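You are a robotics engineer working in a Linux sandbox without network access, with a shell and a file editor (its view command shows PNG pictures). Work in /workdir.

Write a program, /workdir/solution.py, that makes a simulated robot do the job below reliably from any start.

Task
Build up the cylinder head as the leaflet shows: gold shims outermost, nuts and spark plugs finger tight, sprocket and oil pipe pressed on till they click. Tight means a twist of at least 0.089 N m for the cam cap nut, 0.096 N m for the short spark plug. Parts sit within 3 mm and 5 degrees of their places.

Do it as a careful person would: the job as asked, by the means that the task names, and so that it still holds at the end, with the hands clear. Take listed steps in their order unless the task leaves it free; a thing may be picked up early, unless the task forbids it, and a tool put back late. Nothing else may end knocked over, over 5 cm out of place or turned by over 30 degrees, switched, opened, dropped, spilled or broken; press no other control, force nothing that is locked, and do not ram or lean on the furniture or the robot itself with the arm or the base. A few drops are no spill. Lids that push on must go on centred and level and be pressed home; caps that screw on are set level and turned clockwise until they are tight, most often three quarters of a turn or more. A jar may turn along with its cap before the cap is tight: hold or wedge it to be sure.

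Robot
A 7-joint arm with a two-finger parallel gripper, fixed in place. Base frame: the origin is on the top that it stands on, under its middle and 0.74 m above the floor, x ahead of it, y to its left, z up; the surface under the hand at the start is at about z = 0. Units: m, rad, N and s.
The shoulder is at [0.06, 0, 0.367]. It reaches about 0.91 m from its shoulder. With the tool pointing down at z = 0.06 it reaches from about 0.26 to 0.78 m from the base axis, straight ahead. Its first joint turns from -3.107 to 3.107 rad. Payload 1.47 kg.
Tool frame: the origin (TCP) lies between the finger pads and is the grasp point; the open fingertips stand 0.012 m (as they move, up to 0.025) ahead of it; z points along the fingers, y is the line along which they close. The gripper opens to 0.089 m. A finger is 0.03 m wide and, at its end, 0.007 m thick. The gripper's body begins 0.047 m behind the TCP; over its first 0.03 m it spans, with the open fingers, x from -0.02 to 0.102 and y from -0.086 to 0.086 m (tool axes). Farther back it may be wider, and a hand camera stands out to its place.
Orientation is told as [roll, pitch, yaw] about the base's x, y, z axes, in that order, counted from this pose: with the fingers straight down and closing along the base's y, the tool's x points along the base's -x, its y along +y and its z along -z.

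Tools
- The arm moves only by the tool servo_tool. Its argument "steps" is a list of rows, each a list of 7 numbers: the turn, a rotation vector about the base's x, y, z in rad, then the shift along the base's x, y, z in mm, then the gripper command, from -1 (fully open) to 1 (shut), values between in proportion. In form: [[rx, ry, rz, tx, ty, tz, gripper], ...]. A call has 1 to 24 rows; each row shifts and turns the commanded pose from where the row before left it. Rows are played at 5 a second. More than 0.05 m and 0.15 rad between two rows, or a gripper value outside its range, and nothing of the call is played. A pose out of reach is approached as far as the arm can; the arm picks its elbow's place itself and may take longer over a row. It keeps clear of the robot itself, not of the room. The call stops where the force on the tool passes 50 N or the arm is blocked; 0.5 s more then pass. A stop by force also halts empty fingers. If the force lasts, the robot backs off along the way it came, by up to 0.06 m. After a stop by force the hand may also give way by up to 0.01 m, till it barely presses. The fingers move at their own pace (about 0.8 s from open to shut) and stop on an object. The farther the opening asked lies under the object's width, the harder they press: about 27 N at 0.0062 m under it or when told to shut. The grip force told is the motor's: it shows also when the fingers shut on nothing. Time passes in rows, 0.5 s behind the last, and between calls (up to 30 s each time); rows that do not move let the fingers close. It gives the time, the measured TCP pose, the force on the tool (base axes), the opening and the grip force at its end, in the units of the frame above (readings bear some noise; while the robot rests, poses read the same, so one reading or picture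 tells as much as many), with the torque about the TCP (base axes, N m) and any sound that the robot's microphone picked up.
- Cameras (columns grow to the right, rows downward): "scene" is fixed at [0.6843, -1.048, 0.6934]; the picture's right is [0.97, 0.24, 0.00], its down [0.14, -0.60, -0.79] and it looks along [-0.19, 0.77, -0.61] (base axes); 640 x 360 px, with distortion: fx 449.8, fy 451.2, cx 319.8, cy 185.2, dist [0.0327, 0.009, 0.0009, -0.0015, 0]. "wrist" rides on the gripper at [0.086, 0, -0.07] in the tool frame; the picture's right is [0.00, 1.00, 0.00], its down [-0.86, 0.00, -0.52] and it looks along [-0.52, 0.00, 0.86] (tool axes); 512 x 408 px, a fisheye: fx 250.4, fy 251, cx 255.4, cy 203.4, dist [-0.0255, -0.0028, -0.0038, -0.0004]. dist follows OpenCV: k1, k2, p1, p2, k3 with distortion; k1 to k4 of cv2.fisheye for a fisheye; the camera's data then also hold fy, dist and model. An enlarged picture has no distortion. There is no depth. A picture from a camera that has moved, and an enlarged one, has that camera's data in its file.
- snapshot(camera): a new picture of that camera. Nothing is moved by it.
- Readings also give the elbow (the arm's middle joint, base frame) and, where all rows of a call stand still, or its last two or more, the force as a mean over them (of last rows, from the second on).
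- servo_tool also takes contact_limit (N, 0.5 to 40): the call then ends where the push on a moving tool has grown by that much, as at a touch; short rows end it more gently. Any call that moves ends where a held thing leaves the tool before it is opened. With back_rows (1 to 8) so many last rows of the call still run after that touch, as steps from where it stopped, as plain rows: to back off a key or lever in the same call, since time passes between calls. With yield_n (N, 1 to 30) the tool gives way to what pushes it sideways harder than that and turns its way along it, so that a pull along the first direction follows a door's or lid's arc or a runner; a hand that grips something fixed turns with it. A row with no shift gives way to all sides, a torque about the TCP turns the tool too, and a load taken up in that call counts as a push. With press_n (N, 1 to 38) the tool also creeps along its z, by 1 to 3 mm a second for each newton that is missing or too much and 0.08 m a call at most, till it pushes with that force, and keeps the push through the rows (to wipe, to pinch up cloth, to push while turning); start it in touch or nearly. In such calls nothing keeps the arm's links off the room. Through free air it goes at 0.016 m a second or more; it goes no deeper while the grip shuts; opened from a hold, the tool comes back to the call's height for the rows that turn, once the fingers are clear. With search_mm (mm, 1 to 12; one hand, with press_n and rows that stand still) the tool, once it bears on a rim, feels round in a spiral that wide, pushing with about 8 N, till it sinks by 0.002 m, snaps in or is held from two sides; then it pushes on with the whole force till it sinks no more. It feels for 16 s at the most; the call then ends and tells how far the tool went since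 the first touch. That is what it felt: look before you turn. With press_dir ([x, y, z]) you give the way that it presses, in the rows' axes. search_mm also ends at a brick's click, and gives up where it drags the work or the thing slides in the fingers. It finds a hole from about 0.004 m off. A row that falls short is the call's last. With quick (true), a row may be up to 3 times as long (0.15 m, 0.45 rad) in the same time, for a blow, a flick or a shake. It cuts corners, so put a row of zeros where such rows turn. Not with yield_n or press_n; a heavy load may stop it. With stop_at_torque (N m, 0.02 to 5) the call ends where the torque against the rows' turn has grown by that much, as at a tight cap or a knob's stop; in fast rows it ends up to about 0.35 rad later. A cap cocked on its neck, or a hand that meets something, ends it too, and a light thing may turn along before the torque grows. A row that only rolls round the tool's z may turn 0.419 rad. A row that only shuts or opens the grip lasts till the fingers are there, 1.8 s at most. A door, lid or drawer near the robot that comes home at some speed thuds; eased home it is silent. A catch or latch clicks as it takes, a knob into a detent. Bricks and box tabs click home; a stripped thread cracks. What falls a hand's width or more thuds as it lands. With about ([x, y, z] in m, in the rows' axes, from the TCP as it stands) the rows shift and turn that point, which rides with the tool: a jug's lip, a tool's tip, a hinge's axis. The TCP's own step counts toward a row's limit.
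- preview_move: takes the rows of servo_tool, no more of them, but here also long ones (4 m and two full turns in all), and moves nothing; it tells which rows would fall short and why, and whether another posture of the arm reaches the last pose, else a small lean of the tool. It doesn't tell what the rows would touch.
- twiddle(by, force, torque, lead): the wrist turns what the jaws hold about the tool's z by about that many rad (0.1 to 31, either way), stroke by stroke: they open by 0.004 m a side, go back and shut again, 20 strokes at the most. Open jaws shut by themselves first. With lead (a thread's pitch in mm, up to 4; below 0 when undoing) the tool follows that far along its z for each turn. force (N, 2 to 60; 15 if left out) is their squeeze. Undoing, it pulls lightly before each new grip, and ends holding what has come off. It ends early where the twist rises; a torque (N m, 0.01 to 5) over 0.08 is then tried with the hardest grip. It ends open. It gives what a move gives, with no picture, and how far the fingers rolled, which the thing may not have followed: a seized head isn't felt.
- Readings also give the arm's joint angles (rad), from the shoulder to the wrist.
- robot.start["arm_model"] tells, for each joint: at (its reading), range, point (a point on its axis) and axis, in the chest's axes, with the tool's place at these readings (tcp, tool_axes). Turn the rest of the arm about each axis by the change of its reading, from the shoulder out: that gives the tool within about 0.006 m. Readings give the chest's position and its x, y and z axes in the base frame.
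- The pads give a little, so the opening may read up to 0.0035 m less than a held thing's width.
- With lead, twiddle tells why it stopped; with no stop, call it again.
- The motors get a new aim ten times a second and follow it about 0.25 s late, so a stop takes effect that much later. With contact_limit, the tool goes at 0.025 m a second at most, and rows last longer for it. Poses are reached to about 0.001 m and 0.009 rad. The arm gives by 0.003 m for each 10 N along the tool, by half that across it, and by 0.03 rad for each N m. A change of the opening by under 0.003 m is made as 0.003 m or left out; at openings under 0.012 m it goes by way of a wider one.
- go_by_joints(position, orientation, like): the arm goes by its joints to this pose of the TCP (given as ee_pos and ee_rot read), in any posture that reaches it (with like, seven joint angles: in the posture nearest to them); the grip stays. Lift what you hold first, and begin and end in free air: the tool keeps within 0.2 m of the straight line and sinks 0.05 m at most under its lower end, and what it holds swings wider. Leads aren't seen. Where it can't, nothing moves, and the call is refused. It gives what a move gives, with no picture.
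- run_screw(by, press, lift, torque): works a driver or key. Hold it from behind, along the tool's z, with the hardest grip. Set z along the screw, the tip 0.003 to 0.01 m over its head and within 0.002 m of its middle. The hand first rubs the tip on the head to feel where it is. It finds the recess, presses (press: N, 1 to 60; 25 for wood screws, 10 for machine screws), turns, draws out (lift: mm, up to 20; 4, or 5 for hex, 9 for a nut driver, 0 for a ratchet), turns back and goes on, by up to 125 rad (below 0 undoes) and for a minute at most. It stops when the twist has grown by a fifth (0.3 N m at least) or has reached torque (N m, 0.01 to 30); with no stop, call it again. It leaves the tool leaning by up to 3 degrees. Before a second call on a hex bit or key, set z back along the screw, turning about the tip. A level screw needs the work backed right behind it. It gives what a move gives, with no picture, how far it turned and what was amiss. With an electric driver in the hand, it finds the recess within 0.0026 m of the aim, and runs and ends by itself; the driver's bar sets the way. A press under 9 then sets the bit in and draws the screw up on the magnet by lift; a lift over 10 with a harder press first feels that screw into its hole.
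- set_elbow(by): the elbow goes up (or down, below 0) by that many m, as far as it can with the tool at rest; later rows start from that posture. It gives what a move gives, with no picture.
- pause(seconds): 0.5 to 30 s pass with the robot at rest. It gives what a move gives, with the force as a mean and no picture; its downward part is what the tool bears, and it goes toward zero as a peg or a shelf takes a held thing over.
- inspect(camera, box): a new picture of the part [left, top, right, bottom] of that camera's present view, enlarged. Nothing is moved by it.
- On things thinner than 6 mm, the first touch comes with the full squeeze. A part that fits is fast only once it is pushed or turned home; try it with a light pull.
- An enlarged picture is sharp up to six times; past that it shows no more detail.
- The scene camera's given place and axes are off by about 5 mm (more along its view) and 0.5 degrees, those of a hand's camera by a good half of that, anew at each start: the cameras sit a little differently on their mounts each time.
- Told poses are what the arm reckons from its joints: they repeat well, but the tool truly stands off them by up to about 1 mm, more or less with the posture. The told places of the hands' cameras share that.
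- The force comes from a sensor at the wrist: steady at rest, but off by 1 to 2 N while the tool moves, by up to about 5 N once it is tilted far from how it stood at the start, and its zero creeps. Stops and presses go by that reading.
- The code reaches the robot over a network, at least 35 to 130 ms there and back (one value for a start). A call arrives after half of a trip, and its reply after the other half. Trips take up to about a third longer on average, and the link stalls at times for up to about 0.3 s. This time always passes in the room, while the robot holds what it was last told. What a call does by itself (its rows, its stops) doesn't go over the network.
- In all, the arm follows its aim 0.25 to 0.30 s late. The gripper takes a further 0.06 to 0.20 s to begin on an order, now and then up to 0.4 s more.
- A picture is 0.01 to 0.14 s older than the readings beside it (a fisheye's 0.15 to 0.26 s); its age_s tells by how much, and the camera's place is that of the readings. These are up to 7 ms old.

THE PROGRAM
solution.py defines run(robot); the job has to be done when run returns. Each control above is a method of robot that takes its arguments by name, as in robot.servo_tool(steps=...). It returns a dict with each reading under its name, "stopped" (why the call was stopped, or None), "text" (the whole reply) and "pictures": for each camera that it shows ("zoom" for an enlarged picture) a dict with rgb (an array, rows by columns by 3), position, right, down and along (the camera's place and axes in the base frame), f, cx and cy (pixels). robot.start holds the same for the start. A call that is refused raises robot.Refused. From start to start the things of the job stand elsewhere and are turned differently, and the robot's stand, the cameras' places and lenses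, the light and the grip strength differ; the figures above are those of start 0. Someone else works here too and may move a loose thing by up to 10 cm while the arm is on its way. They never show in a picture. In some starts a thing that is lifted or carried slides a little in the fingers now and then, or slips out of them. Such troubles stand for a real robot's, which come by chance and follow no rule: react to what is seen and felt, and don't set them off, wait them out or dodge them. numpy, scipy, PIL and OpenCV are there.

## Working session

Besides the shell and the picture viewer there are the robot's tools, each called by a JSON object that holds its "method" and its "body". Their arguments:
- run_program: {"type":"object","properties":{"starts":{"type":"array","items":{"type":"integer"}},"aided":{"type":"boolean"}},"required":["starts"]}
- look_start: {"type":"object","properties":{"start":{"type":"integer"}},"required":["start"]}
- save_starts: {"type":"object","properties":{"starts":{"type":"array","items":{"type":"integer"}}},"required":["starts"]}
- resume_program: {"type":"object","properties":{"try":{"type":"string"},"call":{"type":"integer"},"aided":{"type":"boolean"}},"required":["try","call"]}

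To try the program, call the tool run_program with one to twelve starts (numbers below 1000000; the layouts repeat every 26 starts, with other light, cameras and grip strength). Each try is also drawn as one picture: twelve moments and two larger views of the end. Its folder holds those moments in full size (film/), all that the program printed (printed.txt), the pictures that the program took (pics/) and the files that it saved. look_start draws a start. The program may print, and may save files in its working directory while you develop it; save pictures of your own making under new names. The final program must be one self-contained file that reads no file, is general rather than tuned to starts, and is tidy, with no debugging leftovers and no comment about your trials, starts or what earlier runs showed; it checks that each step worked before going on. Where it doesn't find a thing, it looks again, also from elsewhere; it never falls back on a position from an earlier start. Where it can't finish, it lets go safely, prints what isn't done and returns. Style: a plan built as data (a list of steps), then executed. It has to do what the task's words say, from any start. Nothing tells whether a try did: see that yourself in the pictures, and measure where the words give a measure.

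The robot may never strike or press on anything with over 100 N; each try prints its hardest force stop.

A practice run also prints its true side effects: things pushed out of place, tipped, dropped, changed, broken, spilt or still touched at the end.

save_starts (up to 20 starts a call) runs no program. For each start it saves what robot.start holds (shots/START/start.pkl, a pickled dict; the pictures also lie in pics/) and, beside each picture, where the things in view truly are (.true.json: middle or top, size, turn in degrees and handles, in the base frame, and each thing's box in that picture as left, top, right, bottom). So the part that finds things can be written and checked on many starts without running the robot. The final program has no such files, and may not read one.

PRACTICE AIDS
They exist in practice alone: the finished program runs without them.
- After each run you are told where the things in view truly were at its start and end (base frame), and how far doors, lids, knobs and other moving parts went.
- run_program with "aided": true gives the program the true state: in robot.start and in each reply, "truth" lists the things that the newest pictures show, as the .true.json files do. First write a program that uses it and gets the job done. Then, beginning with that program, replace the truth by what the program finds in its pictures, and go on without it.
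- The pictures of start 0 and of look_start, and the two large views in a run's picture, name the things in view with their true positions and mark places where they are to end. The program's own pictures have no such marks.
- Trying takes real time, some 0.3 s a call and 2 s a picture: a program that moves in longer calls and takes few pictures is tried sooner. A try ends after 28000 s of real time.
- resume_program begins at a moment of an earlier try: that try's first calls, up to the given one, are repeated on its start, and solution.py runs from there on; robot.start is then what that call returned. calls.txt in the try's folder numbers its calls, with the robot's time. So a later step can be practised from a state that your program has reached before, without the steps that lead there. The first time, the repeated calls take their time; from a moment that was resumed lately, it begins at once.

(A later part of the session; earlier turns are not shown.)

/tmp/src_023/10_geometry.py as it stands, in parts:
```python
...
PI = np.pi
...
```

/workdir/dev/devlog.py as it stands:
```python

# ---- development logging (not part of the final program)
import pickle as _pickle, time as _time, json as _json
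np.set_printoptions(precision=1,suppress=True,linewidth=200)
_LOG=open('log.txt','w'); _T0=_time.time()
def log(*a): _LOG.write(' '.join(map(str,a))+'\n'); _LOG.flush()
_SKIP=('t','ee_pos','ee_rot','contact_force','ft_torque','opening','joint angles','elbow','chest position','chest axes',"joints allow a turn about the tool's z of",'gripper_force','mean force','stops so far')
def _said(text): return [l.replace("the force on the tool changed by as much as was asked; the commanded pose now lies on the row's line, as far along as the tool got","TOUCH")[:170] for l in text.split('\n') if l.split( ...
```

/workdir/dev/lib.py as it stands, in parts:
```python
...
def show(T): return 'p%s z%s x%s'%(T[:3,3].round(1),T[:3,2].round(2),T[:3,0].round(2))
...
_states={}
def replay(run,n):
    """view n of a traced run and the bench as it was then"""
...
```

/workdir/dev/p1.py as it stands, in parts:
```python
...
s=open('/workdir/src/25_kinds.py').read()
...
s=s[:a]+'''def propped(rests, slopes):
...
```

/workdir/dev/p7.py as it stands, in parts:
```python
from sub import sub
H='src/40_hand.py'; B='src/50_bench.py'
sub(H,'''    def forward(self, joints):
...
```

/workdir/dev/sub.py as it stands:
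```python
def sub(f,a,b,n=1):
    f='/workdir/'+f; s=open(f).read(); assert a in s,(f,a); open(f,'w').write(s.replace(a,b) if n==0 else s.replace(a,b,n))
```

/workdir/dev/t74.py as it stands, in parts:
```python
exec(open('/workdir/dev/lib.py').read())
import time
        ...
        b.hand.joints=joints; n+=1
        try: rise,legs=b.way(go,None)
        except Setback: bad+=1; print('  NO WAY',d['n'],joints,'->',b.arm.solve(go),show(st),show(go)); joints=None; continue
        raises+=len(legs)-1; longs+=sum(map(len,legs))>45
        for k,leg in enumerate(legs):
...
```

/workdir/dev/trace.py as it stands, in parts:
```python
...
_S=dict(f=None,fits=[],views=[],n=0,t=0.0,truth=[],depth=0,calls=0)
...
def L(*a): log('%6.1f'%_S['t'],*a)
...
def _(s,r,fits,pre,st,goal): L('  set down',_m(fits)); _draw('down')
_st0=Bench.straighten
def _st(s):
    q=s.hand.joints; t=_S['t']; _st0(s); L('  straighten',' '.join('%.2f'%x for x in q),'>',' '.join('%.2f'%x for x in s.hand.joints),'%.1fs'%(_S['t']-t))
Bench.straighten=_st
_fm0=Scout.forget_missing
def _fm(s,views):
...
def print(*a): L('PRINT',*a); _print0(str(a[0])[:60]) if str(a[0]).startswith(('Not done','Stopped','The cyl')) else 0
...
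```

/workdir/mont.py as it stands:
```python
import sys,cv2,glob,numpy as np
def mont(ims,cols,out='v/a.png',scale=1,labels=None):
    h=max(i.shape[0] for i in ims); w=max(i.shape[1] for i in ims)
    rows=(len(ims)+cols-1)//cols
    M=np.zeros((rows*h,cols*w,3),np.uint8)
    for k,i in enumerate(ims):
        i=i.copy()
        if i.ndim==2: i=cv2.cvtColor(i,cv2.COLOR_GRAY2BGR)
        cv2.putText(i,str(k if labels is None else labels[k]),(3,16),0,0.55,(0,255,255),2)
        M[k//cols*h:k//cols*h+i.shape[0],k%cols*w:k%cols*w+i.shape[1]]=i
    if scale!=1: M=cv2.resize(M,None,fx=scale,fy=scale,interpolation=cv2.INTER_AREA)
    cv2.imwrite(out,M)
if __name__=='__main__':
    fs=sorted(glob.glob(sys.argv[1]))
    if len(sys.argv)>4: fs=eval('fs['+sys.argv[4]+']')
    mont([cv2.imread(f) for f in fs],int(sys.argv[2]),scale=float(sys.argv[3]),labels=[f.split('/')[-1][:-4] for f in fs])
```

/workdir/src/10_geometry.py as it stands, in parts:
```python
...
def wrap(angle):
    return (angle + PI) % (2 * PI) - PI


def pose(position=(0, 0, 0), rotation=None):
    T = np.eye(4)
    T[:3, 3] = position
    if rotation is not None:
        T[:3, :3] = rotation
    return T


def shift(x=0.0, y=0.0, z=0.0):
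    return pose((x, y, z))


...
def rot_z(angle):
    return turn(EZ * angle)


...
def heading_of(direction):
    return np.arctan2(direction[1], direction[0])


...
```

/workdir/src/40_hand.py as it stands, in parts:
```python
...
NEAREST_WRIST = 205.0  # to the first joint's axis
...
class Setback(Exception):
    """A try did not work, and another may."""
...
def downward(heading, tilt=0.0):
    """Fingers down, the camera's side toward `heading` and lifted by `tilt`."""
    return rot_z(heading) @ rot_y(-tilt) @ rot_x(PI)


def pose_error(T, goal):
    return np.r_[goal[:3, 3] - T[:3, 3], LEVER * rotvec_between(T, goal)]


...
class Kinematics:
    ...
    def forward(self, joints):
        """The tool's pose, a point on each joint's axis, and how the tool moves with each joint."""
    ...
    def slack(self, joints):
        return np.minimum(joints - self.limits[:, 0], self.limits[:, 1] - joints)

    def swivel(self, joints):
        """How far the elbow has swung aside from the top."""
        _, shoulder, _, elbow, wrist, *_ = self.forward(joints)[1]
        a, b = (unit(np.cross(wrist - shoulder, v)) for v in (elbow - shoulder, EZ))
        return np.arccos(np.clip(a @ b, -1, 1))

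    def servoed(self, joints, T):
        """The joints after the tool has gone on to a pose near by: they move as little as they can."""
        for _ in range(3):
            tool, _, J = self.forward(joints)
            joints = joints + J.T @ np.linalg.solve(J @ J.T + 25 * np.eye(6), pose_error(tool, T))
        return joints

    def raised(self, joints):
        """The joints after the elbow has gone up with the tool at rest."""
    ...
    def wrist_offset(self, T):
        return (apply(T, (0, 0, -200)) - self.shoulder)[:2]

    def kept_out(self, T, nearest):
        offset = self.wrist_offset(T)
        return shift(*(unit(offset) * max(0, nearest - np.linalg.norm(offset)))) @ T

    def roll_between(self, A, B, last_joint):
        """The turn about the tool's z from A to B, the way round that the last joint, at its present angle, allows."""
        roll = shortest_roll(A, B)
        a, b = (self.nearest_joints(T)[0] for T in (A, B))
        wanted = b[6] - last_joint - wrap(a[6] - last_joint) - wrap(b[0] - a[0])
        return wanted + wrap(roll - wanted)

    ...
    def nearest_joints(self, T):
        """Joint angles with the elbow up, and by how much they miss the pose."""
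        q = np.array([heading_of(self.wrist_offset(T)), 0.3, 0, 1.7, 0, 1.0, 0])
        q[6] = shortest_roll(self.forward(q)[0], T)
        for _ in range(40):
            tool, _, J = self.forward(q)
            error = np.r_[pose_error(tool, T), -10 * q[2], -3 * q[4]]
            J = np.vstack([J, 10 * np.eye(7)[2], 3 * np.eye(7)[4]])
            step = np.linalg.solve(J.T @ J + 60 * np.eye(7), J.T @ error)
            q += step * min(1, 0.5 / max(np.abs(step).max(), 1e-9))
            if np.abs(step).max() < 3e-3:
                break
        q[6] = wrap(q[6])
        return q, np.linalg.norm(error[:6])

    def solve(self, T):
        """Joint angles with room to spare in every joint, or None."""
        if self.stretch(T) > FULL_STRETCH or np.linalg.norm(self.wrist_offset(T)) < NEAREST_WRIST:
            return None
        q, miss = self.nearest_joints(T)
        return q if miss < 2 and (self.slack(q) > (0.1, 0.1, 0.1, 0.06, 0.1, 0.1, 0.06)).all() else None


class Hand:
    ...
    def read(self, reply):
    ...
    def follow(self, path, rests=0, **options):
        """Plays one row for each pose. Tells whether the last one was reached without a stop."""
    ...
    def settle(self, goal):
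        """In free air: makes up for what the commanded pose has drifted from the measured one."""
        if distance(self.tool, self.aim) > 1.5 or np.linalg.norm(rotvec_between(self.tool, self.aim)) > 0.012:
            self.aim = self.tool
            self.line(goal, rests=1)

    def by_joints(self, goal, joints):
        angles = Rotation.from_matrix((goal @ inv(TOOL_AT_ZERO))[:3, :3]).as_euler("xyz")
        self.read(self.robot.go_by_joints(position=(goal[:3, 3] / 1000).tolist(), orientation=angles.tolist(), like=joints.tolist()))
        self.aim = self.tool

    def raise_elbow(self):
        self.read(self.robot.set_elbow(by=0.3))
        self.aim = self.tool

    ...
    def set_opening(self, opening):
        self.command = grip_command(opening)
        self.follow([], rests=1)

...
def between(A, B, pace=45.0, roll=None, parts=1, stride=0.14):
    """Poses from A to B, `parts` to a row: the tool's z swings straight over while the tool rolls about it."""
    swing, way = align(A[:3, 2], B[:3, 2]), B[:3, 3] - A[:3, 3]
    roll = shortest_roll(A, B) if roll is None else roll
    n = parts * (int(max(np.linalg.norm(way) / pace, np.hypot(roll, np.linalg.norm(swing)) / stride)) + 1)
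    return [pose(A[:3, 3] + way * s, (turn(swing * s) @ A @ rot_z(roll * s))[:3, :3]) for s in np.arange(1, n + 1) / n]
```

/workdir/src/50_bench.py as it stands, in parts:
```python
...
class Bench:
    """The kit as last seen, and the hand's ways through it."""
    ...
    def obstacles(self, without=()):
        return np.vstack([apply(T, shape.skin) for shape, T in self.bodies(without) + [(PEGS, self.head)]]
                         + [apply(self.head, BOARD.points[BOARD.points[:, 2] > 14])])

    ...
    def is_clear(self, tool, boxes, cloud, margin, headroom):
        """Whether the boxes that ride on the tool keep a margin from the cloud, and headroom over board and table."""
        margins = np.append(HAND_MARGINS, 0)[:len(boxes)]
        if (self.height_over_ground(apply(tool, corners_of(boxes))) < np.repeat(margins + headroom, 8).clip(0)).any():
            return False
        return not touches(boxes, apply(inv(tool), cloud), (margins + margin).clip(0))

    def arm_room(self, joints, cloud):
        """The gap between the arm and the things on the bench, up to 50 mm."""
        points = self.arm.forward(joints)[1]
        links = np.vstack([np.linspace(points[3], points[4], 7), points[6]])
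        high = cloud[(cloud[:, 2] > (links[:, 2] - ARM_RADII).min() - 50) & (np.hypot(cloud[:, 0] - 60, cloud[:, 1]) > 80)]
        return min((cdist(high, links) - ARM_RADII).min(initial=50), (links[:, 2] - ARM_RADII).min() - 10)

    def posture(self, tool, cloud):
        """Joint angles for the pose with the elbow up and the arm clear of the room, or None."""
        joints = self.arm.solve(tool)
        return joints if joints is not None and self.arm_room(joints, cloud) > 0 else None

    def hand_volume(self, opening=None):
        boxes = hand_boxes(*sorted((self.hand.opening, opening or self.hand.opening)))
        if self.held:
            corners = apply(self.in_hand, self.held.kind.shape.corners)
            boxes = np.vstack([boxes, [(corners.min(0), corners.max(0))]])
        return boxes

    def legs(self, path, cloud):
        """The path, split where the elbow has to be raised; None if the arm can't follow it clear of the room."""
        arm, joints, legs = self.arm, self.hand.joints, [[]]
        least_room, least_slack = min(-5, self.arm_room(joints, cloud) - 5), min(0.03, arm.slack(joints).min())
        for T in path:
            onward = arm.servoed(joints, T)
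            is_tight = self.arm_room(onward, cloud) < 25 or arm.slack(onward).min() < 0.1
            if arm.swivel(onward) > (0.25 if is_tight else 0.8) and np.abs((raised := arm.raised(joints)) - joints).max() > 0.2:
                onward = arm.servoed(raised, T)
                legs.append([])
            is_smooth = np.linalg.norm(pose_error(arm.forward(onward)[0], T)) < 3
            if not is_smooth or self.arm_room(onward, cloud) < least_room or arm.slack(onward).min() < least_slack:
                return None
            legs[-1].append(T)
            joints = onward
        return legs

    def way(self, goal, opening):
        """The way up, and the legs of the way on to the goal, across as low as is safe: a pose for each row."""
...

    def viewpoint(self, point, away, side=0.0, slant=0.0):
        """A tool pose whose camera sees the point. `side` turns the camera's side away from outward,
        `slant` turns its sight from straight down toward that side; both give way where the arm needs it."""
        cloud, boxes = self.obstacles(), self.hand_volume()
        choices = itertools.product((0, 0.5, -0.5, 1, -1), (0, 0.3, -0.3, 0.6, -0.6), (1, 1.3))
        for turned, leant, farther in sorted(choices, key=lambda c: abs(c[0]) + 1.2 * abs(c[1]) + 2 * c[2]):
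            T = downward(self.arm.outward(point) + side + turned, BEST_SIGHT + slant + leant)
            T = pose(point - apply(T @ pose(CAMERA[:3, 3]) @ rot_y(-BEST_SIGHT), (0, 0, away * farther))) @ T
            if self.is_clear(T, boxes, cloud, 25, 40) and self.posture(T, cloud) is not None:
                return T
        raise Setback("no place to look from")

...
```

```bash
cd /workdir/dev; cat > p8.py <<'E'
from sub import sub
B='src/50_bench.py'
a=open('/workdir/'+B).read()
i,j=a.index('    def legs('),a.index('    def viewpoint(')
a=a[:i]+'''    def ways(self, goal):
        """Paths to the goal on which the hand is clear, the lowest first: a pose for each row."""
        start, cloud, boxes = self.hand.aim, self.obstacles(), self.hand_volume()
        likelier = self.arm.roll_between(start, goal, self.hand.joints[6])
        nearest = min(NEAREST_WRIST, *(np.linalg.norm(self.arm.wrist_offset(T)) for T in (start, goal)))
        floors = np.arange(min(start[2, 3], goal[2, 3]), 450, 20)
        for roll, floor in itertools.product((likelier, likelier - np.copysign(2 * PI, likelier)), floors):
            up, over = (shift(z=max(0, floor - T[2, 3])) @ T for T in (start, goal))
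            across = [self.arm.kept_out(T, nearest) for T in between(up, over, 45, roll, parts=2)]
            if all(self.is_clear(T, boxes, cloud, 8, 34) for T in [up] + across[::-1]):
                rise = between(start, up) + [up] if floor > start[2, 3] else []
                yield rise + across[1::2] + ([over] + between(over, goal) if floor > goal[2, 3] else [])

    def legs(self, path):
        """The path, split where the elbow has to be raised; None if the arm can't follow it clear of the room."""
        arm, joints, cloud, legs = self.arm, self.hand.joints, self.obstacles(), [[]]
        least_room, least_slack = min(0, self.arm_room(joints, cloud)) - 5, min(0.05, arm.slack(joints).min()) - 0.02
        for T in path:
            onward = arm.servoed(joints, T)
            is_tight = self.arm_room(onward, cloud) < 50 or arm.slack(onward).min() < 0.1
            if arm.swivel(onward) > (0.35 if is_tight else 0.8) and np.abs((raised := arm.raised(joints)) - joints).max() > 0.2:
                onward = arm.servoed(raised, T)
                legs.append([])
            is_reached = np.linalg.norm(pose_error(arm.forward(onward)[0], T)) < 3
            if not is_reached or self.arm_room(onward, cloud) < least_room or arm.slack(onward).min() < least_slack:
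                return None
            legs[-1].append(T)
            joints = onward
        return legs

    def route(self, goal):
        return next(filter(None, map(self.legs, self.ways(goal))), None)

    def play(self, legs):
        if not legs:
            raise Setback("no free way")
        for k, leg in enumerate(legs):
            if k:
                self.hand.raise_elbow()
            if leg and not self.hand.follow(leg, rests=leg is legs[-1]):
                raise Setback("stopped on the way")

    def unwind(self):
        """Brings joints that have turned against each other back to the plain posture, high above the bench."""
        hand, outward = self.hand, self.arm.outward(self.hand.aim[:3, 3])
        side = wrap(heading_of(hand.aim[:, 1]) + PI / 2 - outward).clip(-2.5, 2.5)
        above = shift(*self.arm.shoulder[:2]) @ rot_z(outward) @ shift(450, 0, 345) @ downward(side)
        self.play(self.route(above) or list(itertools.islice(self.ways(above), 1)))
        hand.by_joints(above, self.arm.solve(above))

    def make_opening(self, opening):
        """Sets the fingers, as far above their present place as they need room for it."""
        hand, cloud, boxes = self.hand, self.obstacles(), self.hand_volume(opening)
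        lift = next((z for z in range(0, 300, 20) if self.is_clear(shift(z=z) @ hand.aim, boxes, cloud, 8, 34)), 0)
        if lift:
            self.play([between(hand.aim, shift(z=lift) @ hand.aim)])
        if abs(opening - hand.opening) < 3.5:   # the fingers make no small changes
            hand.set_opening(opening + 7)
        hand.set_opening(opening)

    def travel(self, goal, opening=None):
        hand = self.hand
        if opening and abs(opening - hand.opening) > 0.7:
            self.make_opening(opening)
        if (np.abs(hand.joints[[2, 4]]) > (1.6, 2.4)).any() or not (legs := self.route(goal)):
            self.unwind()
            legs = self.route(goal)
        self.play(legs)
        hand.settle(goal)

'''+a[j:]
open('/workdir/'+B,'w').write(a)
sub('dev/trace.py','''_st0=Bench.straighten
def _st(s):
    q=s.hand.joints; t=_S['t']; _st0(s); L('  straighten',' '.join('%.2f'%x for x in q),'>',' '.join('%.2f'%x for x in s.hand.joints),'%.1fs'%(_S['t']-t))
Bench.straighten=_st
''','''def _q(q): return ' '.join('%.2f'%x for x in q)
_st0=Bench.unwind
def _st(s):
    q=s.hand.joints; t=_S['t']; L('  unwind',_q(q)); _st0(s); L('  unwound',_q(s.hand.joints),'%.1fs'%(_S['t']-t))
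Bench.unwind=_st
_pl0=Bench.play
def _pl(s,legs):
    q=q0=s.hand.joints
    for k,leg in enumerate(legs or ()):
        if k: q=s.arm.raised(q)
        for T in leg: q=s.arm.servoed(q,T)
    try: _pl0(s,legs)
    finally:
        room=s.arm_room(s.hand.joints,s.obstacles())
        if np.abs(q-s.hand.joints).max()>0.3 or len(legs or ())>1 or room<20: L('  route',[len(l) for l in legs or ()],_q(q0),'pred',_q(q),'is',_q(s.hand.joints),'room %.0f'%room)
Bench.play=_pl
''')
sub('dev/devlog.py',"'stops so far')","'stops so far','hardest press of base, trunk or arm so far')")
sub('dev/t74.py','''        try: rise,legs=b.way(go,None)
        except Setback: bad+=1; print('  NO WAY',d['n'],joints,'->',b.arm.solve(go),show(st),show(go)); joints=None; continue
''','''        if (np.abs(joints[[2,4]])>(1.6,2.4)).any(): print('  wound',joints); b.hand.joints=joints=b.arm.nearest_joints(st)[0]
        legs=b.route(go)
        if not legs: bad+=1; print('  NO WAY',d['n'],joints,'->',b.arm.solve(go),show(st),show(go)); joints=None; continue
''')
E
python3 p8.py; (python3 t74.py 023_start27 023_start14 022_start9 021_start0 > /tmp/a.txt &  python3 t74.py 023_start25 023_start32 022_start18 > /tmp/b.txt; wait); cut -c1-330 /tmp/a.txt /tmp/b.txt
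```

```text
023_start27 111 travels 0 bad 4 raises 0 long 0.08 s each
  wound [-0.76  0.56  0.57  2.53 -2.97  0.95  2.79]
023_start14 107 travels 0 bad 3 raises 0 long 0.08 s each
022_start9 90 travels 0 bad 3 raises 0 long 0.06 s each
  wound [ 2.88  0.86 -2.34  2.7   0.36  1.16  1.49]
021_start0 111 travels 0 bad 1 raises 0 long 0.06 s each
  wound [ 2.13  0.61 -2.11  2.75  0.74  1.13  0.12]
  NO WAY 115 [ 1.22  0.53 -0.14  2.09  0.15  0.53 -0.  ] -> [ 0.45  0.99 -0.    2.55  0.16 -1.47  0.08] p[296.2 447.3  90. ] z[-0.01  0.   -1.  ] x[ 0.56  0.83 -0.  ] p[495.8 162.7  90. ] z[ 0.85  0.23 -0.47] x[0.45 0.12 0.88]
  wound [-1.38  0.58  2.27  2.32 -0.56  1.03  0.43]
  wound [ 1.59 -0.75 -2.43  2.33  0.47  0.92 -2.57]
  wound [ 1.36 -0.92 -2.25  2.34  0.18  0.85 -2.34]
  wound [ 1.83  0.28 -2.12  2.65  0.47  0.67 -1.25]
023_start25 185 travels 1 bad 2 raises 0 long 0.09 s each
  wound [ 2.31 -0.29 -2.02  2.3  -0.1   0.91  0.83]
  wound [-2.18  0.7   2.27  2.9  -0.42  0.99  1.04]
  wound [ 1.63 -0.31 -2.08  2.74 -0.84  0.36 -2.02]
023_start32 162 travels 0 bad 4 raises 0 long 0.08 s each
022_start18 28 travels 0 bad 0 raises 0 long 0.07 s each
```

```bash
cd /workdir/dev; cat > t75.py <<'E'
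exec(open('/workdir/dev/lib.py').read())
v,b=replay('023_start25',115); S=_states['023_start25']; d,e=S[114],S[115]
st,go=(shift(z=max(0,(90 if T[2,3]<100 else 190)-T[2,3]))@T for T in (d['tool'],e['tool']))
b.held=None; b.hand.aim=st; q=np.array([1.22,.53,-.14,2.09,.15,.53,0]); q=b.arm.servoed(b.arm.servoed(q,st),st); b.hand.joints=q; b.hand.opening=25
print(d['joints'],e['joints'],e['tool'][:3,3]); cloud=b.obstacles()
print(b.posture(go,cloud),b.arm_room(b.arm.solve(go),cloud),b.arm_room(e['joints'],cloud))
p=next(b.ways(go))
for T in p:
    q=b.arm.servoed(q,T); print(q,'%.1f sw%.2f room %.0f'%(np.linalg.norm(pose_error(b.arm.forward(q)[0],T)),b.arm.swivel(q),b.arm_room(q,cloud)),T[:3,3])
E
python3 t75.py
```

```text
[ 1.4   0.68 -0.29  2.05  0.43  0.46 -0.2 ] [ 1.42  1.45 -0.83  2.58  0.18 -1.32  1.17] [495.8 162.7  81. ]
[ 0.45  0.99 -0.    2.55  0.16 -1.47  0.08] 40.51828344243842 33.08064012330058
[ 1.24  0.45 -0.15  2.1   0.13  0.61  0.01] 0.0 sw0.07 room 50 [296.2  447.3  123.33]
[ 1.25  0.37 -0.17  2.09  0.11  0.68  0.03] 0.0 sw0.06 room 50 [296.2  447.3  156.67]
[ 1.26  0.31 -0.18  2.08  0.09  0.77  0.04] 0.0 sw0.05 room 50 [296.2 447.3 190. ]
[ 1.26  0.31 -0.18  2.08  0.09  0.77  0.04] 0.0 sw0.05 room 50 [296.2 447.3 190. ]
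[ 1.29  0.23 -0.25  2.22 -0.02  0.63  0.16] 0.0 sw0.06 room 50 [316.16 418.84 190.  ]
[ 1.31  0.16 -0.33  2.34 -0.19  0.49  0.32] 0.0 sw0.05 room 50 [336.12 390.38 190.  ]
[ 1.34  0.11 -0.43  2.45 -0.42  0.36  0.54] 0.0 sw0.05 room 50 [356.08 361.92 190.  ]
[ 1.36  0.07 -0.55  2.53 -0.79  0.25  0.86] 0.0 sw0.04 room 50 [376.04 333.46 190.  ]
[ 1.37  0.06 -0.68  2.54 -1.28  0.18  1.31] 0.0 sw0.04 room 50 [396. 305. 190.]
[ 1.36  0.07 -0.76  2.52 -1.82  0.17  1.85] 0.0 sw0.05 room 50 [415.96 276.54 190.  ]
[ 1.33  0.07 -0.77  2.51 -2.28  0.22  2.34] 0.0 sw0.05 room 50 [435.92 248.08 190.  ]
[ 1.28  0.06 -0.74  2.55 -2.59  0.34  2.69] 0.0 sw0.04 room 50 [455.88 219.62 190.  ]
[ 1.23  0.07 -0.75  2.6  -2.81  0.49  2.95] 0.0 sw0.05 room 50 [475.84 191.16 190.  ]
[ 1.18  0.11 -0.76  2.65 -2.98  0.66  3.16] 0.0 sw0.07 room 50 [495.8 162.7 190. ]
[ 1.18  0.11 -0.76  2.65 -2.98  0.66  3.16] 0.0 sw0.07 room 50 [495.8 162.7 190. ]
[ 1.18  0.27 -0.72  2.64 -3.    0.76  3.3 ] 0.0 sw0.18 room 50 [495.8  162.7  156.67]
[ 1.16  0.43 -0.66  2.62 -2.99  0.85  3.4 ] 0.0 sw0.26 room 50 [495.8  162.7  123.33]
[ 1.13  0.57 -0.6   2.58 -2.96  0.93  3.48] 0.0 sw0.33 room 50 [495.8 162.7  90. ]
```

```bash
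cd /workdir/dev; cat par.sh; for f in t40 t41 t44 t53 t61; do echo "## $f"; cat $f.py | cut -c1-260; done
```

```text
#!/bin/sh
export OMP_NUM_THREADS=1 OPENBLAS_NUM_THREADS=1
python3 $1 0 1 3 4 5 6 7 13 18 > /tmp/a.txt 2>&1 & python3 $1 8 9 10 11 12 15 24 20 34 > /tmp/b.txt 2>&1; wait; cat /tmp/a.txt /tmp/b.txt
## t40
# offline planner test: whole plan on the surveyed layouts
from t20 import *
class FakeHand: pass
def bench_of(s):
    d=survey(s); H=d['head']; st=pickle.load(open(f'/workdir/shots/{s%26}/start.pkl','rb'))
    h=FakeHand(); h.arm=Kinematics(st); h.opening=40; h.aim=shift(400,0,300)@downward(0)
    b=Bench(h); b.head=H; b.leaflet=np.load(f'/workdir/v/leaf{s}.npy')
    b.parts=[Part(KINDS[n],H@T) for n,T in HOMES]+[Part(SHIMS[k%2],H@T) for k,T in enumerate(SHIM_POSTS)]+[Part(KINDS[n],T) for n,T in pickle.load(open(f'/workdir/v/parts{s}.pkl','rb'))]
    return b
def lean(T): return '%d/%d'%(np.degrees(np.arctan2(T[2,0],-T[2,2])),np.degrees(np.arcsin(T[2,1])))
def desc(b,m,p):
    return 'c%.1f w%d %s>%s'%(m.cost,m.hold.width,lean(m.pick.tool),lean(m.put.tool))
if __name__=='__main__':
  for s in map(int,sys.argv[1:]):
    b=bench_of(s); pl=Planner(b); T0=time.time(); line=[]
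    for step in build_plan():
        loose=sorted([p for p in b.parts if p.kind is step.kind and not p.fitted],key=lambda p:-abs(p.pose[2,2]))
        if not loose: print(s,step,'missing'); continue
        p=loose[0]; z0=p.pose[2,2]; where='(%d,%d)'%tuple(apply(inv(b.head),p.centre)[:2]); out=[]; t=time.time()
        for k in range(4):
            m=pl.move_for(p,step)
            if m is None: out.append('NONE'); break
            out.append(('' if m.to_seat else 'down ')+desc(b,m,p))
            if m.to_seat: break
            p.pose=settled(p.kind,m.put.tool@inv(m.hold.tool),b.head); p.troubles+=1; out[-1]+=' z%.0f'%p.pose[2,2]
        if m and step.thread and step.stands:
            p.pose=step.pose_at(b.head,step.thread); p.fitted=True
            if pl.move_for(p,step) is None: out.append('NOSCREW')
        if len(out)>1 or m is None or m.cost>2.6 or time.time()-t>15: line.append('%s%s z%.0f %.0fs '%(step.kind.name,where,z0,time.time()-t)+' | '.join(out))
        p.pose=step.pose_at(b.head,0); p.fitted=True
    print(s,'%.0fs'%(time.time()-T0),'\n    '.join(line),flush=True)
## t41
from t40 import *
from collections import Counter
CASES=[(4,'plug',(260,-115)),(9,'plug',(366,-76)),(12,'plug',(276,-115)),(13,'tappet',(-290,-151)),(11,'tappet',(-70,203)),(24,'cap',(36,94))]
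def prepared(s,n,uv):
    b=bench_of(s); p=min([p for p in b.parts if p.kind.name==n],key=lambda p:np.linalg.norm(apply(inv(b.head),p.centre)[:2]-uv))
    for step in build_plan():
        if step.kind is p.kind: break
        q=[q for q in b.parts if q.kind is step.kind and not q.fitted]
        if q: q[0].pose=step.pose_at(b.head,0); q[0].fitted=True
    return b,p
if __name__=='__main__':
  ims=[]
  for s,n,uv in CASES:
    b,p=prepared(s,n,uv); pl=Planner(b); cloud=b.obstacles([p]); C=Counter(); Hi=inv(b.head)
    for h in holds_of(p.kind):
        for c,T in pl.ranked(p.pose@p.kind.symmetries@h.tool):
            C['ranked']+=1; boxes=hand_boxes(h.width,h.width+5)
            if not b.is_clear(T,boxes,cloud[:1],.3,.3): continue
            C['ground']+=1
            if not pl.room(T,h.width,cloud): continue
            C['room']+=1
            if b.arm.solve(T) is None: continue
            C['ik']+=1
            if b.posture(T,cloud) is not None: C['posture']+=1
    print(s,n,show(Hi@p.pose),'r',np.linalg.norm((p.centre-b.arm.shoulder)[:2]).round(),'outward',(Hi[:3,:3]@unit((p.centre-b.arm.shoulder)*(1,1,0))).round(2),dict(C),'leaf',show(Hi@b.leaflet))
    d=survey(s); v=min([v for v in d['views'] if v.tag=='survey'],key=lambda v:np.linalg.norm(v.project(p.centre)-256))
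    ims.append(over(v,[(p.kind.shape,p.pose)],crop=(p.centre,90,500)))
  cv2.imwrite('/workdir/v/a.png',np.vstack([np.hstack(ims[:3]),np.hstack(ims[3:])]))
## t44
from t41 import *
CASES=[(1,'nut',(-351,58)),(6,'nut',(-286,182)),(7,'nut',(-351,92)),(4,'plug',(260,-115)),(11,'tappet',(-70,203)),(6,'cap',(-386,133)),(12,'plug',(276,-115))]
for s,n,uv in CASES:
    b,p=prepared(s,n,uv); pl=Planner(b); step=[t for t in build_plan() if t.kind is p.kind][0]; out=[]; t=time.time()
    for k in range(4):
        m=pl.move_for(p,step)
        if m is None: out.append('NONE'); break
        out.append(('' if m.to_seat else 'down ')+desc(b,m,p)+' pick%.1f skew%.0f %.0fs'%(m.pick.cost,m.hold.skew,time.time()-t)); t=time.time()
        if m.to_seat: break
        p.pose=settled(p.kind,m.put.tool@inv(m.hold.tool),b.head); p.troubles+=1; out[-1]+=' z%.0f'%p.pose[2,2]
    print(s,n,' | '.join(out),flush=True)
## t53
from t41 import *
# the tappet under the camshaft's end
v,b=replay('021_start1',len(glob.glob('/workdir/runs/021_start1/pics/*zoom.png')))
p=[q for q in b.parts if q.kind.name=='tappet' and not q.fitted][0]; print(apply(inv(b.head),p.centre))
pl=Planner(b); t=time.time(); m=pl.move_for(p,build_plan()[3])
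print(m and (m.to_seat,desc(b,m,p),m.pick.way,m.pick.cost),time.time()-t)
# holder parts, and the same lying flat
for s in (4,9,12):
    b=bench_of(s); pl=Planner(b); plan=build_plan()
    for st in plan:
        p=[q for q in b.parts if q.kind is st.kind and not q.fitted][0]
        if st.kind.name in('spacer','sprocket','oil pipe'):
            t=time.time(); m=pl.move_for(p,st); out=[m and desc(b,m,p)+' %.0fs'%(time.time()-t)]
            for att,_ in st.kind.rests:
                p.pose=b.head@shift(170,-20,15)@resting(p.kind.shape,rot_z(1)@att); t=time.time(); m=pl.move_for(p,st); out.append(m and (m.to_seat,desc(b,m,p)+' %.0fs'%(time.time()-t)))
            print(s,st,out,flush=True)
        p.pose=st.pose_at(b.head,0); p.fitted=True
## t61
from t41 import *
# inverted nuts, and plugs at both seats
def chain(b,p,step,n=5):
    pl=Planner(b); out=[]; t=time.time()
    for k in range(n):
        m=pl.move_for(p,step)
        if m is None: out.append('NONE'); break
        out.append(('' if m.to_seat else 'down ')+desc(b,m,p)+' %.0fs'%(time.time()-t)); t=time.time()
        if m.to_seat: break
        p.pose=settled(p.kind,m.put.tool@inv(m.hold.tool),b.head); p.troubles+=1; out[-1]+=' z%.0f'%p.pose[2,2]
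    return ' | '.join(out)
for s in map(int,sys.argv[1:] if __name__=="__main__" else []):
    b=bench_of(s); plan=build_plan()
    for i,step in enumerate(plan):
        loose=sorted([p for p in b.parts if p.kind is step.kind and not p.fitted],key=lambda p:-abs(p.pose[2,2]))
        if not loose: continue
        p=loose[0]; where='(%d,%d)'%tuple(apply(inv(b.head),p.centre)[:2])
        if i==14:
            if p.pose[2,2]>.9: p.pose=p.pose@p.kind.twin
            print(s,'nut',where,'z%.0f'%p.pose[2,2],chain(b,p,step),flush=True)
        if i>=18: print(s,'plug',where,chain(b,p,step),flush=True)
        p.pose=step.pose_at(b.head,0); p.fitted=True
```

```bash
cd /workdir; for r in 023_start27 023_start25 023_start32 023_start14; do echo == $r; awk '/PLAN oil pipe/{p=1} p' runs/$r/log.txt | grep -v "said \['hardest[^,]*\] at" | sed "s/'hardest press[^']*', //" | head -24 | cut -c1-200; done
```

```text
== 023_start27
 778.1 PLAN oil pipe at (0, 35) (250.0,99.0,47.1)z1.00 seat c0.2 w12 0/0 o22 > 0/0 o22 at (-6.0,35.0,136.5) 1s
 780.5    said ['hardest press of base, trunk or arm so far: 52 N'] at (119.8,-0.3,164.8) F (-0.4,0.3,0.1) w64.8
 781.9    said ['hardest press of base, trunk or arm so far: 52 N'] at (119.8,-0.4,164.7) F (-0.5,0.3,0.0) w22.4
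 783.9    said ['hardest press of base, trunk or arm so far: 52 N'] at (244.0,98.9,124.8) F (-0.3,-0.0,-0.4) w22.4
 783.9   track True 0.75 len236 moved (0.6,-1.4,0.0) 
 784.8    said ['hardest press of base, trunk or arm so far: 52 N'] at (244.2,97.0,124.6) F (-0.1,0.1,-0.3) w22.4
 787.0    said ['hardest press of base, trunk or arm so far: 52 N'] at (244.7,97.2,83.8) F (-0.3,0.4,0.1) w22.4
 788.2    said ['hardest press of base, trunk or arm so far: 52 N'] at (244.7,97.4,83.7) F (-0.2,-0.0,0.3) w12.8
 788.2   grip w12.8 0.63 dhand(0.1,0.6,-0.0) (-0.1,0.1,-0.0) 
 789.5    said ['hardest press of base, trunk or arm so far: 52 N'] at (244.3,96.8,133.8) F (-0.4,0.3,-0.3) w12.8
 792.8    said ['hardest press of base, trunk or arm so far: 52 N'] at (-6.7,34.4,153.1) F (-0.3,0.3,-0.3) w12.8
 792.8   seat 0.62/0.64 slid (0.1,0.0,-0.5) dhand(-0.0,0.0,-0.0) (-0.0,0.0,-0.0) head 0.68 (-0.1,-0.0,0.2) off (-0.6,-0.1,20.5) 
 794.2    said ['hardest press of base, trunk or arm so far: 52 N'] at (-6.2,34.0,143.2) F (-0.3,0.4,-0.2) w12.8
 794.2   seat 0.60/0.67 slid (-2.9,-0.1,-1.1) dhand(0.0,0.0,0.0) (-0.0,0.0,0.0) head 0.70 (-0.4,-0.1,0.1) off (0.3,-0.5,10.9) 
 795.6    said ['hardest press of base, trunk or arm so far: 52 N'] at (-6.2,33.9,142.9) F (-0.0,0.3,-0.3) w12.8
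 798.2    said ['stopped in row 9: TOUCH'] at (-6.1,34.0,132.9) F (0.1,0.6,1.1) w12.8
 798.2   push True gap 0.2 aside 0.4 F (0.1,0.6,1.1)
 800.0    said ['stopped in row 5: TOUCH'] at (-6.2,33.6,132.9) F (0.6,1.4,2.1) w12.8
 802.0    said ['heard: snap', 'hardest press of base, trunk or arm so far: 52 N'] at (-5.9,33.6,130.4) F (7.0,6.7,18.2) w12.8
 803.1    said ['hardest press of base, trunk or arm so far: 52 N'] at (-5.4,34.7,130.2) F (0.1,-1.2,5.1) w12.8
 804.1    said ['hardest press of base, trunk or arm so far: 52 N'] at (-5.4,34.7,130.2) F (-1.6,-2.0,1.2) w12.8
 805.1    said ['hardest press of base, trunk or arm so far: 52 N'] at (-5.4,34.7,130.2) F (-2.7,-0.3,1.8) w12.8
 805.1   click True gap -2.4
 806.1    said ['hardest press of base, trunk or arm so far: 52 N'] at (-4.9,35.0,128.5) F (-0.5,0.5,-0.5) w22.4
== 023_start25
1001.8 PLAN oil pipe at (0, 35) (250.0,99.0,47.1)z1.00 seat c0.1 w12 0/0 o22 > 0/0 o22 at (-0.0,35.0,141.0) 1s
1007.3   track False 0.26 len242 moved (-0.8,0.0,0.0) 
1013.3 examine oil pipe False (250.0,99.0,47.1)z1.00 moved (0.0,0.0,0.0) ev 14 -89 -113 -118 -69 -110 es 60/0.54 -81/0.18 -108/0.15 -94/0.16 -86/0.12 -84/0.13 
1020.6   verify 0.27 dropped 0
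1020.6 stock plug(151,-143,15 z0.3) plug(165,0,24 z0.0) shims ['g', 'b', 'g', 'b'] 2s
1020.6 PRINT oil pipe at (0, 35): it is not as it was
1029.8 examine oil pipe True (249.8,97.8,47.5)z1.00 moved (1.2,-0.2,0.4) ev 9 -86 -123 -92 -112 -74 es 119/0.68 -82/0.19 -108/0.15 -94/0.14 -91/0.11 -94/0.10 
1029.8 PLAN oil pipe at (0, 35) (249.8,97.8,47.5)z1.00 seat c0.1 w12 0/0 o22 > 0/0 o22 at (-0.0,35.0,141.0) 1s
1032.9   track True 0.75 len240 moved (-1.3,-1.3,0.0) 
1037.3   grip w12.7 0.49 dhand(-0.1,0.2,0.0) (0.4,-0.1,-0.2) 
1041.8   seat 0.48/0.57 slid (-0.5,0.0,0.2) dhand(0.0,0.0,0.0) (0.0,-0.0,-0.0) head 0.66 (-0.6,-0.0,-0.3) off (0.8,-0.0,21.6) 
1043.6   seat 0.44/0.54 slid (-0.3,-0.1,-0.1) dhand(0.0,0.0,0.0) (0.0,-0.0,-0.0) head 0.75 (-0.2,0.2,0.0) off (-0.2,0.4,10.3) 
1046.3    said ['stopped in row 4: TOUCH'] at (0.5,35.3,148.6) F (-0.7,0.4,0.4) w12.7
1047.7    said ['stopped in row 4: TOUCH'] at (0.2,34.8,148.4) F (-0.6,0.3,-0.3) w12.7
1055.5    said ['the tool went since the first touch: [-0.0024, -0.0037, -0.0136]', 'stopped in row 2: it sank and bears again, or is held from two sides; the commanded pose is now the measured one'] 
1055.5   push True gap -4.1 aside 3.5 F (-1.2,1.1,1.5)
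1057.3    said ['stopped in row 5: TOUCH'] at (-2.7,34.5,133.8) F (-1.1,0.1,0.2) w12.3
1066.9   push False gap -17.5 aside 5.2 F (-0.8,0.4,-0.7)
1066.9   click False gap -17.5
1082.3   verify 0.37 0.03 dropped 0
1082.3 stock plug(151,-143,15 z0.3) plug(165,0,24 z0.0) oil (-4,99,21 z0.0) shims ['g', 'b', 'g', 'b'] 2s
1082.3   gauge views 0 best 0.40 head 0.90/0.80/0.94 LOST
1082.3 PRINT oil pipe at (0, 35): it is not on its seat
1091.4 examine oil pipe True (-2.8,98.3,21.4)z-0.00 moved (0.9,1.3,0.0) ev 114 114 -103 -82 -54 -119 es 121/0.63 120/0.63 -79/0.24 -93/0.22 -42/0.31 -109/0.17 
== 023_start32
1042.4 PLAN oil pipe at (0, 35) (250.0,99.0,47.1)z1.00 seat c0.1 w12 0/0 o22 > 0/0 o22 at (0.0,35.0,141.0) 1s
1047.8   track True 0.75 len236 moved (-0.6,-1.3,0.0) 
1052.3   grip w12.8 0.46 dhand(-0.3,-0.4,-0.0) (0.8,0.1,-0.3) 
1058.0   seat 0.38/0.53 slid (-2.6,0.0,0.4) dhand(-2.6,0.0,0.4) (0.1,-2.8,-0.0) head 0.72 (0.3,-0.2,0.1) off (-2.7,-1.2,20.6) 
1059.5   seat 0.52/0.56 slid (0.4,0.0,-0.6) dhand(0.0,-0.0,-0.0) (0.0,-0.0,-0.0) head 0.71 (1.2,0.3,0.1) off (-0.6,-0.2,10.9) 
1062.4    said ['stopped in row 4: TOUCH'] at (2.6,35.6,148.5) F (-0.3,0.3,0.4) w12.8
1063.9    said ['stopped in row 5: TOUCH'] at (3.1,35.6,148.1) F (-0.5,0.2,0.3) w12.8
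1072.1    said ['the tool went since the first touch: [-0.0018, -0.0014, -0.0134]', 'stopped in row 2: it sank and bears again, or is held from two sides; the commanded pose is now the measured one'] 
1072.1   push True gap -4.4 aside 1.8 F (-1.0,0.5,1.2)
1073.9    said ['stopped in row 5: TOUCH'] at (2.5,36.1,133.9) F (-0.7,-0.2,0.4) w11.9
1083.8   push True gap -17.4 aside 0.8 F (-0.5,-0.0,0.0)
1083.8   click False gap -17.4
1098.7   verify 0.51 dropped 0
1098.7 stock plug(-27,-144,10 z-0.0) plug(287,-106,25 z0.0) shims ['g', 'b', 'g', 'b'] 3s
1098.7   gauge views 0 best 0.41 head 0.93/0.79/0.91 LOST
1098.7 PRINT oil pipe at (0, 35): it is not on its seat
1108.2 examine oil pipe False (250.0,99.0,47.1)z1.00 moved (0.0,0.0,0.0) ev -55 -80 -79 -92 -91 -92 es -99/0.16 -97/0.11 -82/0.19 -102/0.07 -106/0.06 -106/0.07 
1127.4   straighten -0.28 -0.56 -0.71 2.70 0.01 1.31 -2.40 > -0.94 -0.43 -0.06 2.69 0.28 1.35 -2.68 2.5s
1131.3   verify 0.59 0.31 dropped 0
1131.3 stock plug(-27,-144,10 z-0.0) plug(287,-106,25 z0.0) shims ['g', 'b', 'g', 'b'] 15s
1153.6 examine oil pipe False (250.0,99.0,47.1)z1.00 moved (0.0,0.0,0.0) ev -57 -82 -81 -90 -94 -89 es -103/0.16 -95/0.12 -84/0.19 -106/0.06 -102/0.07 -101/0.08 
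1157.7   straighten 0.45 0.74 0.90 1.72 -0.64 0.97 -0.47 > 1.16 0.52 0.03 1.75 0.03 0.84 -0.88 4.1s
1181.8   straighten 1.29 -0.28 -0.92 2.34 -0.52 1.11 2.15 > 0.33 -0.17 -0.01 2.37 -0.29 1.02 1.96 2.8s
1183.7   verify 0.64 0.32 dropped 0
== 023_start14
 707.9 PLAN oil pipe at (0, 35) (250.0,99.0,47.1)z1.00 seat c0.2 w12 0/0 o22 > 0/0 o22 at (-6.0,35.0,136.5) 1s
 711.5   straighten 0.07 0.79 0.74 1.77 -0.39 0.56 -0.68 > 0.69 0.58 0.04 1.76 0.44 0.61 -1.20 3.6s
 714.8   track True 0.73 len242 moved (-0.8,-2.0,0.0) 
 719.5   grip w12.7 0.77 dhand(0.6,0.4,-0.0) (0.3,0.2,-0.3) 
 724.4   seat 0.71/0.71 slid (1.1,0.0,-1.4) dhand(0.0,-0.0,-0.0) (0.0,0.0,-0.0) head 0.67 (0.4,-0.3,-0.2) off (-1.1,0.3,21.1) 
 726.0   seat 0.69/0.66 slid (0.2,0.0,0.0) dhand(0.0,-0.0,0.0) (0.0,0.0,-0.0) head 0.73 (-0.4,-0.4,-0.1) off (1.1,0.6,11.1) 
 727.5   seat 0.70/0.69 slid (0.0,0.0,0.1) dhand(0.0,-0.0,0.0) (0.0,0.0,-0.0) head 0.70 (0.0,-0.2,-0.1) off (-0.5,-0.3,10.0) 
 732.7   push True gap 0.6 aside 0.0 F (0.2,-0.5,1.8)
 734.5    said ['stopped in row 5: TOUCH'] at (-7.0,35.2,133.4) F (-0.4,0.2,1.3) w12.7
 736.6    said ['heard: snap'] at (-7.1,35.0,131.4) F (-5.2,5.2,15.3) w12.7
 738.7   click True gap -1.4
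 741.5   gauge views 1 best 0.72 head 0.91 gap 0.7 aside 0.1 
 752.9 examine plug True (127.6,-61.9,24.1)z-0.02 moved (0.1,-0.4,-0.1) ev 118 100 98 73 123 38 es 147/0.73 130/0.70 106/0.64 44/0.50 140/0.72 -18/0.36 
 752.9 PLAN plug at (-50, -64) (127.6,-61.9,24.1)z-0.02 DOWN c6.3 w74 -5/0 o78 > -5/0 o84 at (-413.1,57.5,22.2) 18s
 776.4   track True 0.77 len316 moved (-0.2,0.1,-0.0) 
 781.6   grip w74.9 0.81 dhand(-0.5,0.3,0.0) (0.2,0.0,0.1) 
 791.8    said ['stopped in row 7: TOUCH'] at (-412.8,56.0,20.5) F (0.0,0.0,-0.2) w73.9
 795.0   set down 0.44/0.54/0.46/0.31/0.57/0.53/0.58/0.58
 803.1 examine plug True (131.8,-0.8,24.0)z0.00 moved (-0.2,-0.6,-0.1) ev 86 95 93 93 76 35 es 138/0.73 127/0.70 125/0.70 127/0.70 107/0.65 19/0.45 
 803.1 PLAN plug at (-50, -64) (131.8,-0.8,24.0)z0.00 DOWN c5.2 w13 43/0 o43 > 33/0 o43 at (-222.3,148.3,51.9) 22s
 832.8   track True 0.73 len325 moved (0.5,0.2,0.0) 
 838.2   grip w18.1 0.34 dhand(0.0,0.0,0.0) (0.0,0.0,0.0) 
 843.2    said ['heard: thud', 'stopped: the held thing left the tool; the commanded pose is now the measured one'] at (156.2,71.7,136.1) F (0.9,-1.2,0.2) w0.0
 843.2   straighten 1.73 1.33 -0.88 1.33 0.15 0.89 1.74 > 1.60 0.95 -0.61 1.52 -0.35 0.94 1.97 2.8s
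```

```bash
cd /workdir; for r in runs/01[789]* runs/02[0-3]*; do n=$(grep -c "grip w" $r/log.txt); e=$(tail -1 $r/log.txt | cut -c1-8); echo "== $r carries $n end $e"; grep -h "left the tool\|thud\|slipped\|not as it was\|has slid" $r/log.txt | sed "s/'hardest press[^']*', //; s/; the commanded pose is now the measured one//" | cut -c1-170; done 2>/dev/null | head -120
```

```text
== runs/017_start13 carries 0 end [('cap',
== runs/017_start18 carries 0 end [('cap',
== runs/017_start20 carries 0 end [('cap',
== runs/017_start34 carries 0 end [('cap',
== runs/018_start4 carries 0 end real sid
== runs/019_start0 carries 0 end 
== runs/019_start13 carries 0 end 
== runs/019_start3 carries 0 end 
== runs/019_start8 carries 0 end 
== runs/020_start0 carries 11 end  439.4 E
 353.0 PRINT cap at (-50, 0): it is not as it was
== runs/020_start13 carries 9 end  518.5 E
== runs/021_start0 carries 20 end  794.7 E
 711.1 PRINT sprocket at (122, 0): it is not as it was
== runs/021_start1 carries 3 end  239.1 E
== runs/021_start13 carries 23 end  883.6 E
 643.0    said ['stopped in row 7: the held thing left the tool'] at (-50.3,23.1,170.4) F (-0.3,-0.3,0.6) w0.0
 801.6 PRINT sprocket at (122, 0): it is not as it was
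== runs/021_start4 carries 16 end  709.3 E
 245.5    said ['stopped in row 1: the held thing left the tool'] at (-259.7,-27.3,51.0) F (-0.0,0.2,1.2) w0.0
== runs/022_start12 carries 12 end  655.6 E
== runs/022_start18 carries 13 end  761.0 E
== runs/022_start4 carries 14 end  713.3 E
== runs/022_start9 carries 12 end  739.4 E
 123.0 PRINT cap at (-50, 0): it is not as it was
 578.6    said ['the tool went since the first touch: [0.0026, -0.0038, -0.0102]', 'stopped in row 2: the held thing left the tool'] at (35.0,-79.2,110.9) F (-0.5,1.9,0.1
 578.6 PRINT plug at (50, -64): it slipped out of the fingers
== runs/023_start14 carries 24 end 1062.9 E
 843.2    said ['heard: thud', 'stopped: the held thing left the tool'] at (156.2,71.7,136.1) F (0.9,-1.2,0.2) w0.0
 849.3 PRINT plug at (-50, -64): it slipped out of the fingers
== runs/023_start25 carries 43 end 1821.9 E
 414.6    said ['stopped in row 19: the held thing left the tool'] at (129.3,113.4,84.1) F (-0.6,-0.1,0.2) w0.0
1020.6 PRINT oil pipe at (0, 35): it is not as it was
1653.3    said ['stopped in row 3: the held thing left the tool'] at (-419.5,-23.7,75.0) F (-0.8,0.7,-0.6) w1.1
1653.3 PRINT oil pipe at (0, 35): it slipped out of the fingers
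== runs/023_start27 carries 29 end 1026.8 E
 591.9    said ['stopped in row 11: the held thing left the tool'] at (-164.8,-86.6,81.6) F (0.7,1.3,1.4) w0.0
 698.1    said ['heard: thud', 'stopped in row 19: the held thing left the tool'] at (172.1,-0.8,145.3) F (-0.2,0.1,0.5) w0.0
== runs/023_start32 carries 32 end 1249.0 E
```

```bash
cd /workdir/dev; cat > p9.py <<'E'
from sub import sub
H='src/40_hand.py'
sub(H,'''            q += step * min(1, 0.5 / max(np.abs(step).max(), 1e-9))
''','''            q += step * min(1, 0.5 / max(np.abs(step).max(), 1e-9))
            if q[5] < 0:
                q[4:] = wrap(q[4] + PI), -q[5], q[6] + PI
''')
sub(H,'''        """Joint angles with the elbow up, and by how much they miss the pose."""''','''        """Joint angles with the elbow up and the wrist bent forward, and by how much they miss the pose."""''')
sub(H,'''        return q if miss < 2 and (self.slack(q) > (0.1, 0.1, 0.1, 0.06, 0.1, 0.1, 0.06)).all() else None
''','''        return q if miss < 2 and q[5] > 0.15 and (self.slack(q) > (0.1, 0.1, 0.1, 0.06, 0.75, 0.1, 0.06)).all() else None
''')
sub(H,'"""Joint angles with room to spare in every joint, or None."""','"""Joint angles with room to spare in every joint and a wrist that is not straight, or None."""')
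E
cp ../src/40_hand.py /tmp/40_before.py; time ./par.sh t40.py > /tmp/t40_old.txt; python3 p9.py; time ./par.sh t40.py > /tmp/t40_new.txt; cut -c1-200 /tmp/t40_old.txt | head -90
```

```text
Still running in the background as job /tmp/bash_jobs.1000/0d8f83652243 (pid 7804).
real	9m33.019s
user	18m40.594s
sys	0m2.604s
```

```bash
cd /workdir; for r in runs/02[0-3]*; do awk -v r=$r '/PLAN/{p=$3" "$4} /first touch|felt|search/{s=$0; getline n; while (n !~ /push|PRINT/) {if ((getline n)<=0) break}; print r,p,substr(s,1,150),"||",substr(n,1,60)}' $r/log.txt; done | sed "s/the tool went since the first touch//; s/'hardest press[^']*', //" | cut -c6-260; for r in runs/02[0-3]*; do awk -v r=$r '/PLAN/{p=$3" "$4} /push False/{print r,p,$0}' $r/log.txt; done
```

```text
021_start0 tappet at  253.5    said [': [-0.0004, 0.0, -0.01]', 'stopped in row 2: it sank and bears again, or is held from two sides; t ||  253.5   push True gap -0.7 aside 0.9 F (0.1,-0.3,0.9)
021_start1 tappet at   98.7    said [': [-0.0006, 0.0003, -0.0101]', 'stopped in row 2: it sank and bears again, or is held from two sid ||   98.7   push True gap -0.3 aside 0.6 F (0.2,-0.7,1.2)
021_start4 blue shim  315.6    said [': [-0.0082, -0.0006, -0.0015]'] at (26.6,6.3,113.9) F (0.0,0.7,7.2) w22.1 ||  316.6   push True gap 3.1 aside 7.4 F (0.1,0.4,4.3)
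022_start9 plug at  578.6    said [': [0.0026, -0.0038, -0.0102]', 'stopped in row 2: the held thing left the tool; the commanded pose ||  578.6   push None gap 3.1 aside 4.1 F (-0.5,1.9,0.1)
023_start25 oil pipe 1055.5    said [': [-0.0024, -0.0037, -0.0136]', 'stopped in row 2: it sank and bears again, or is held from two si || 1055.5   push True gap -4.1 aside 3.5 F (-1.2,1.1,1.5)
023_start32 oil pipe 1072.1    said [': [-0.0018, -0.0014, -0.0134]', 'stopped in row 2: it sank and bears again, or is held from two si || 1072.1   push True gap -4.4 aside 1.8 F (-1.0,0.5,1.2)
runs/023_start25 oil pipe 1066.9   push False gap -17.5 aside 5.2 F (-0.8,0.4,-0.7)
runs/023_start27 plug at  931.8   push False gap 15.6 aside 0.7 F (4.1,1.3,5.7)
runs/023_start27 plug at  939.5   push False gap 15.3 aside 0.7 F (2.8,1.4,5.8)
runs/023_start27 plug at  947.1   push False gap 15.4 aside 0.9 F (3.2,2.5,6.8)
```

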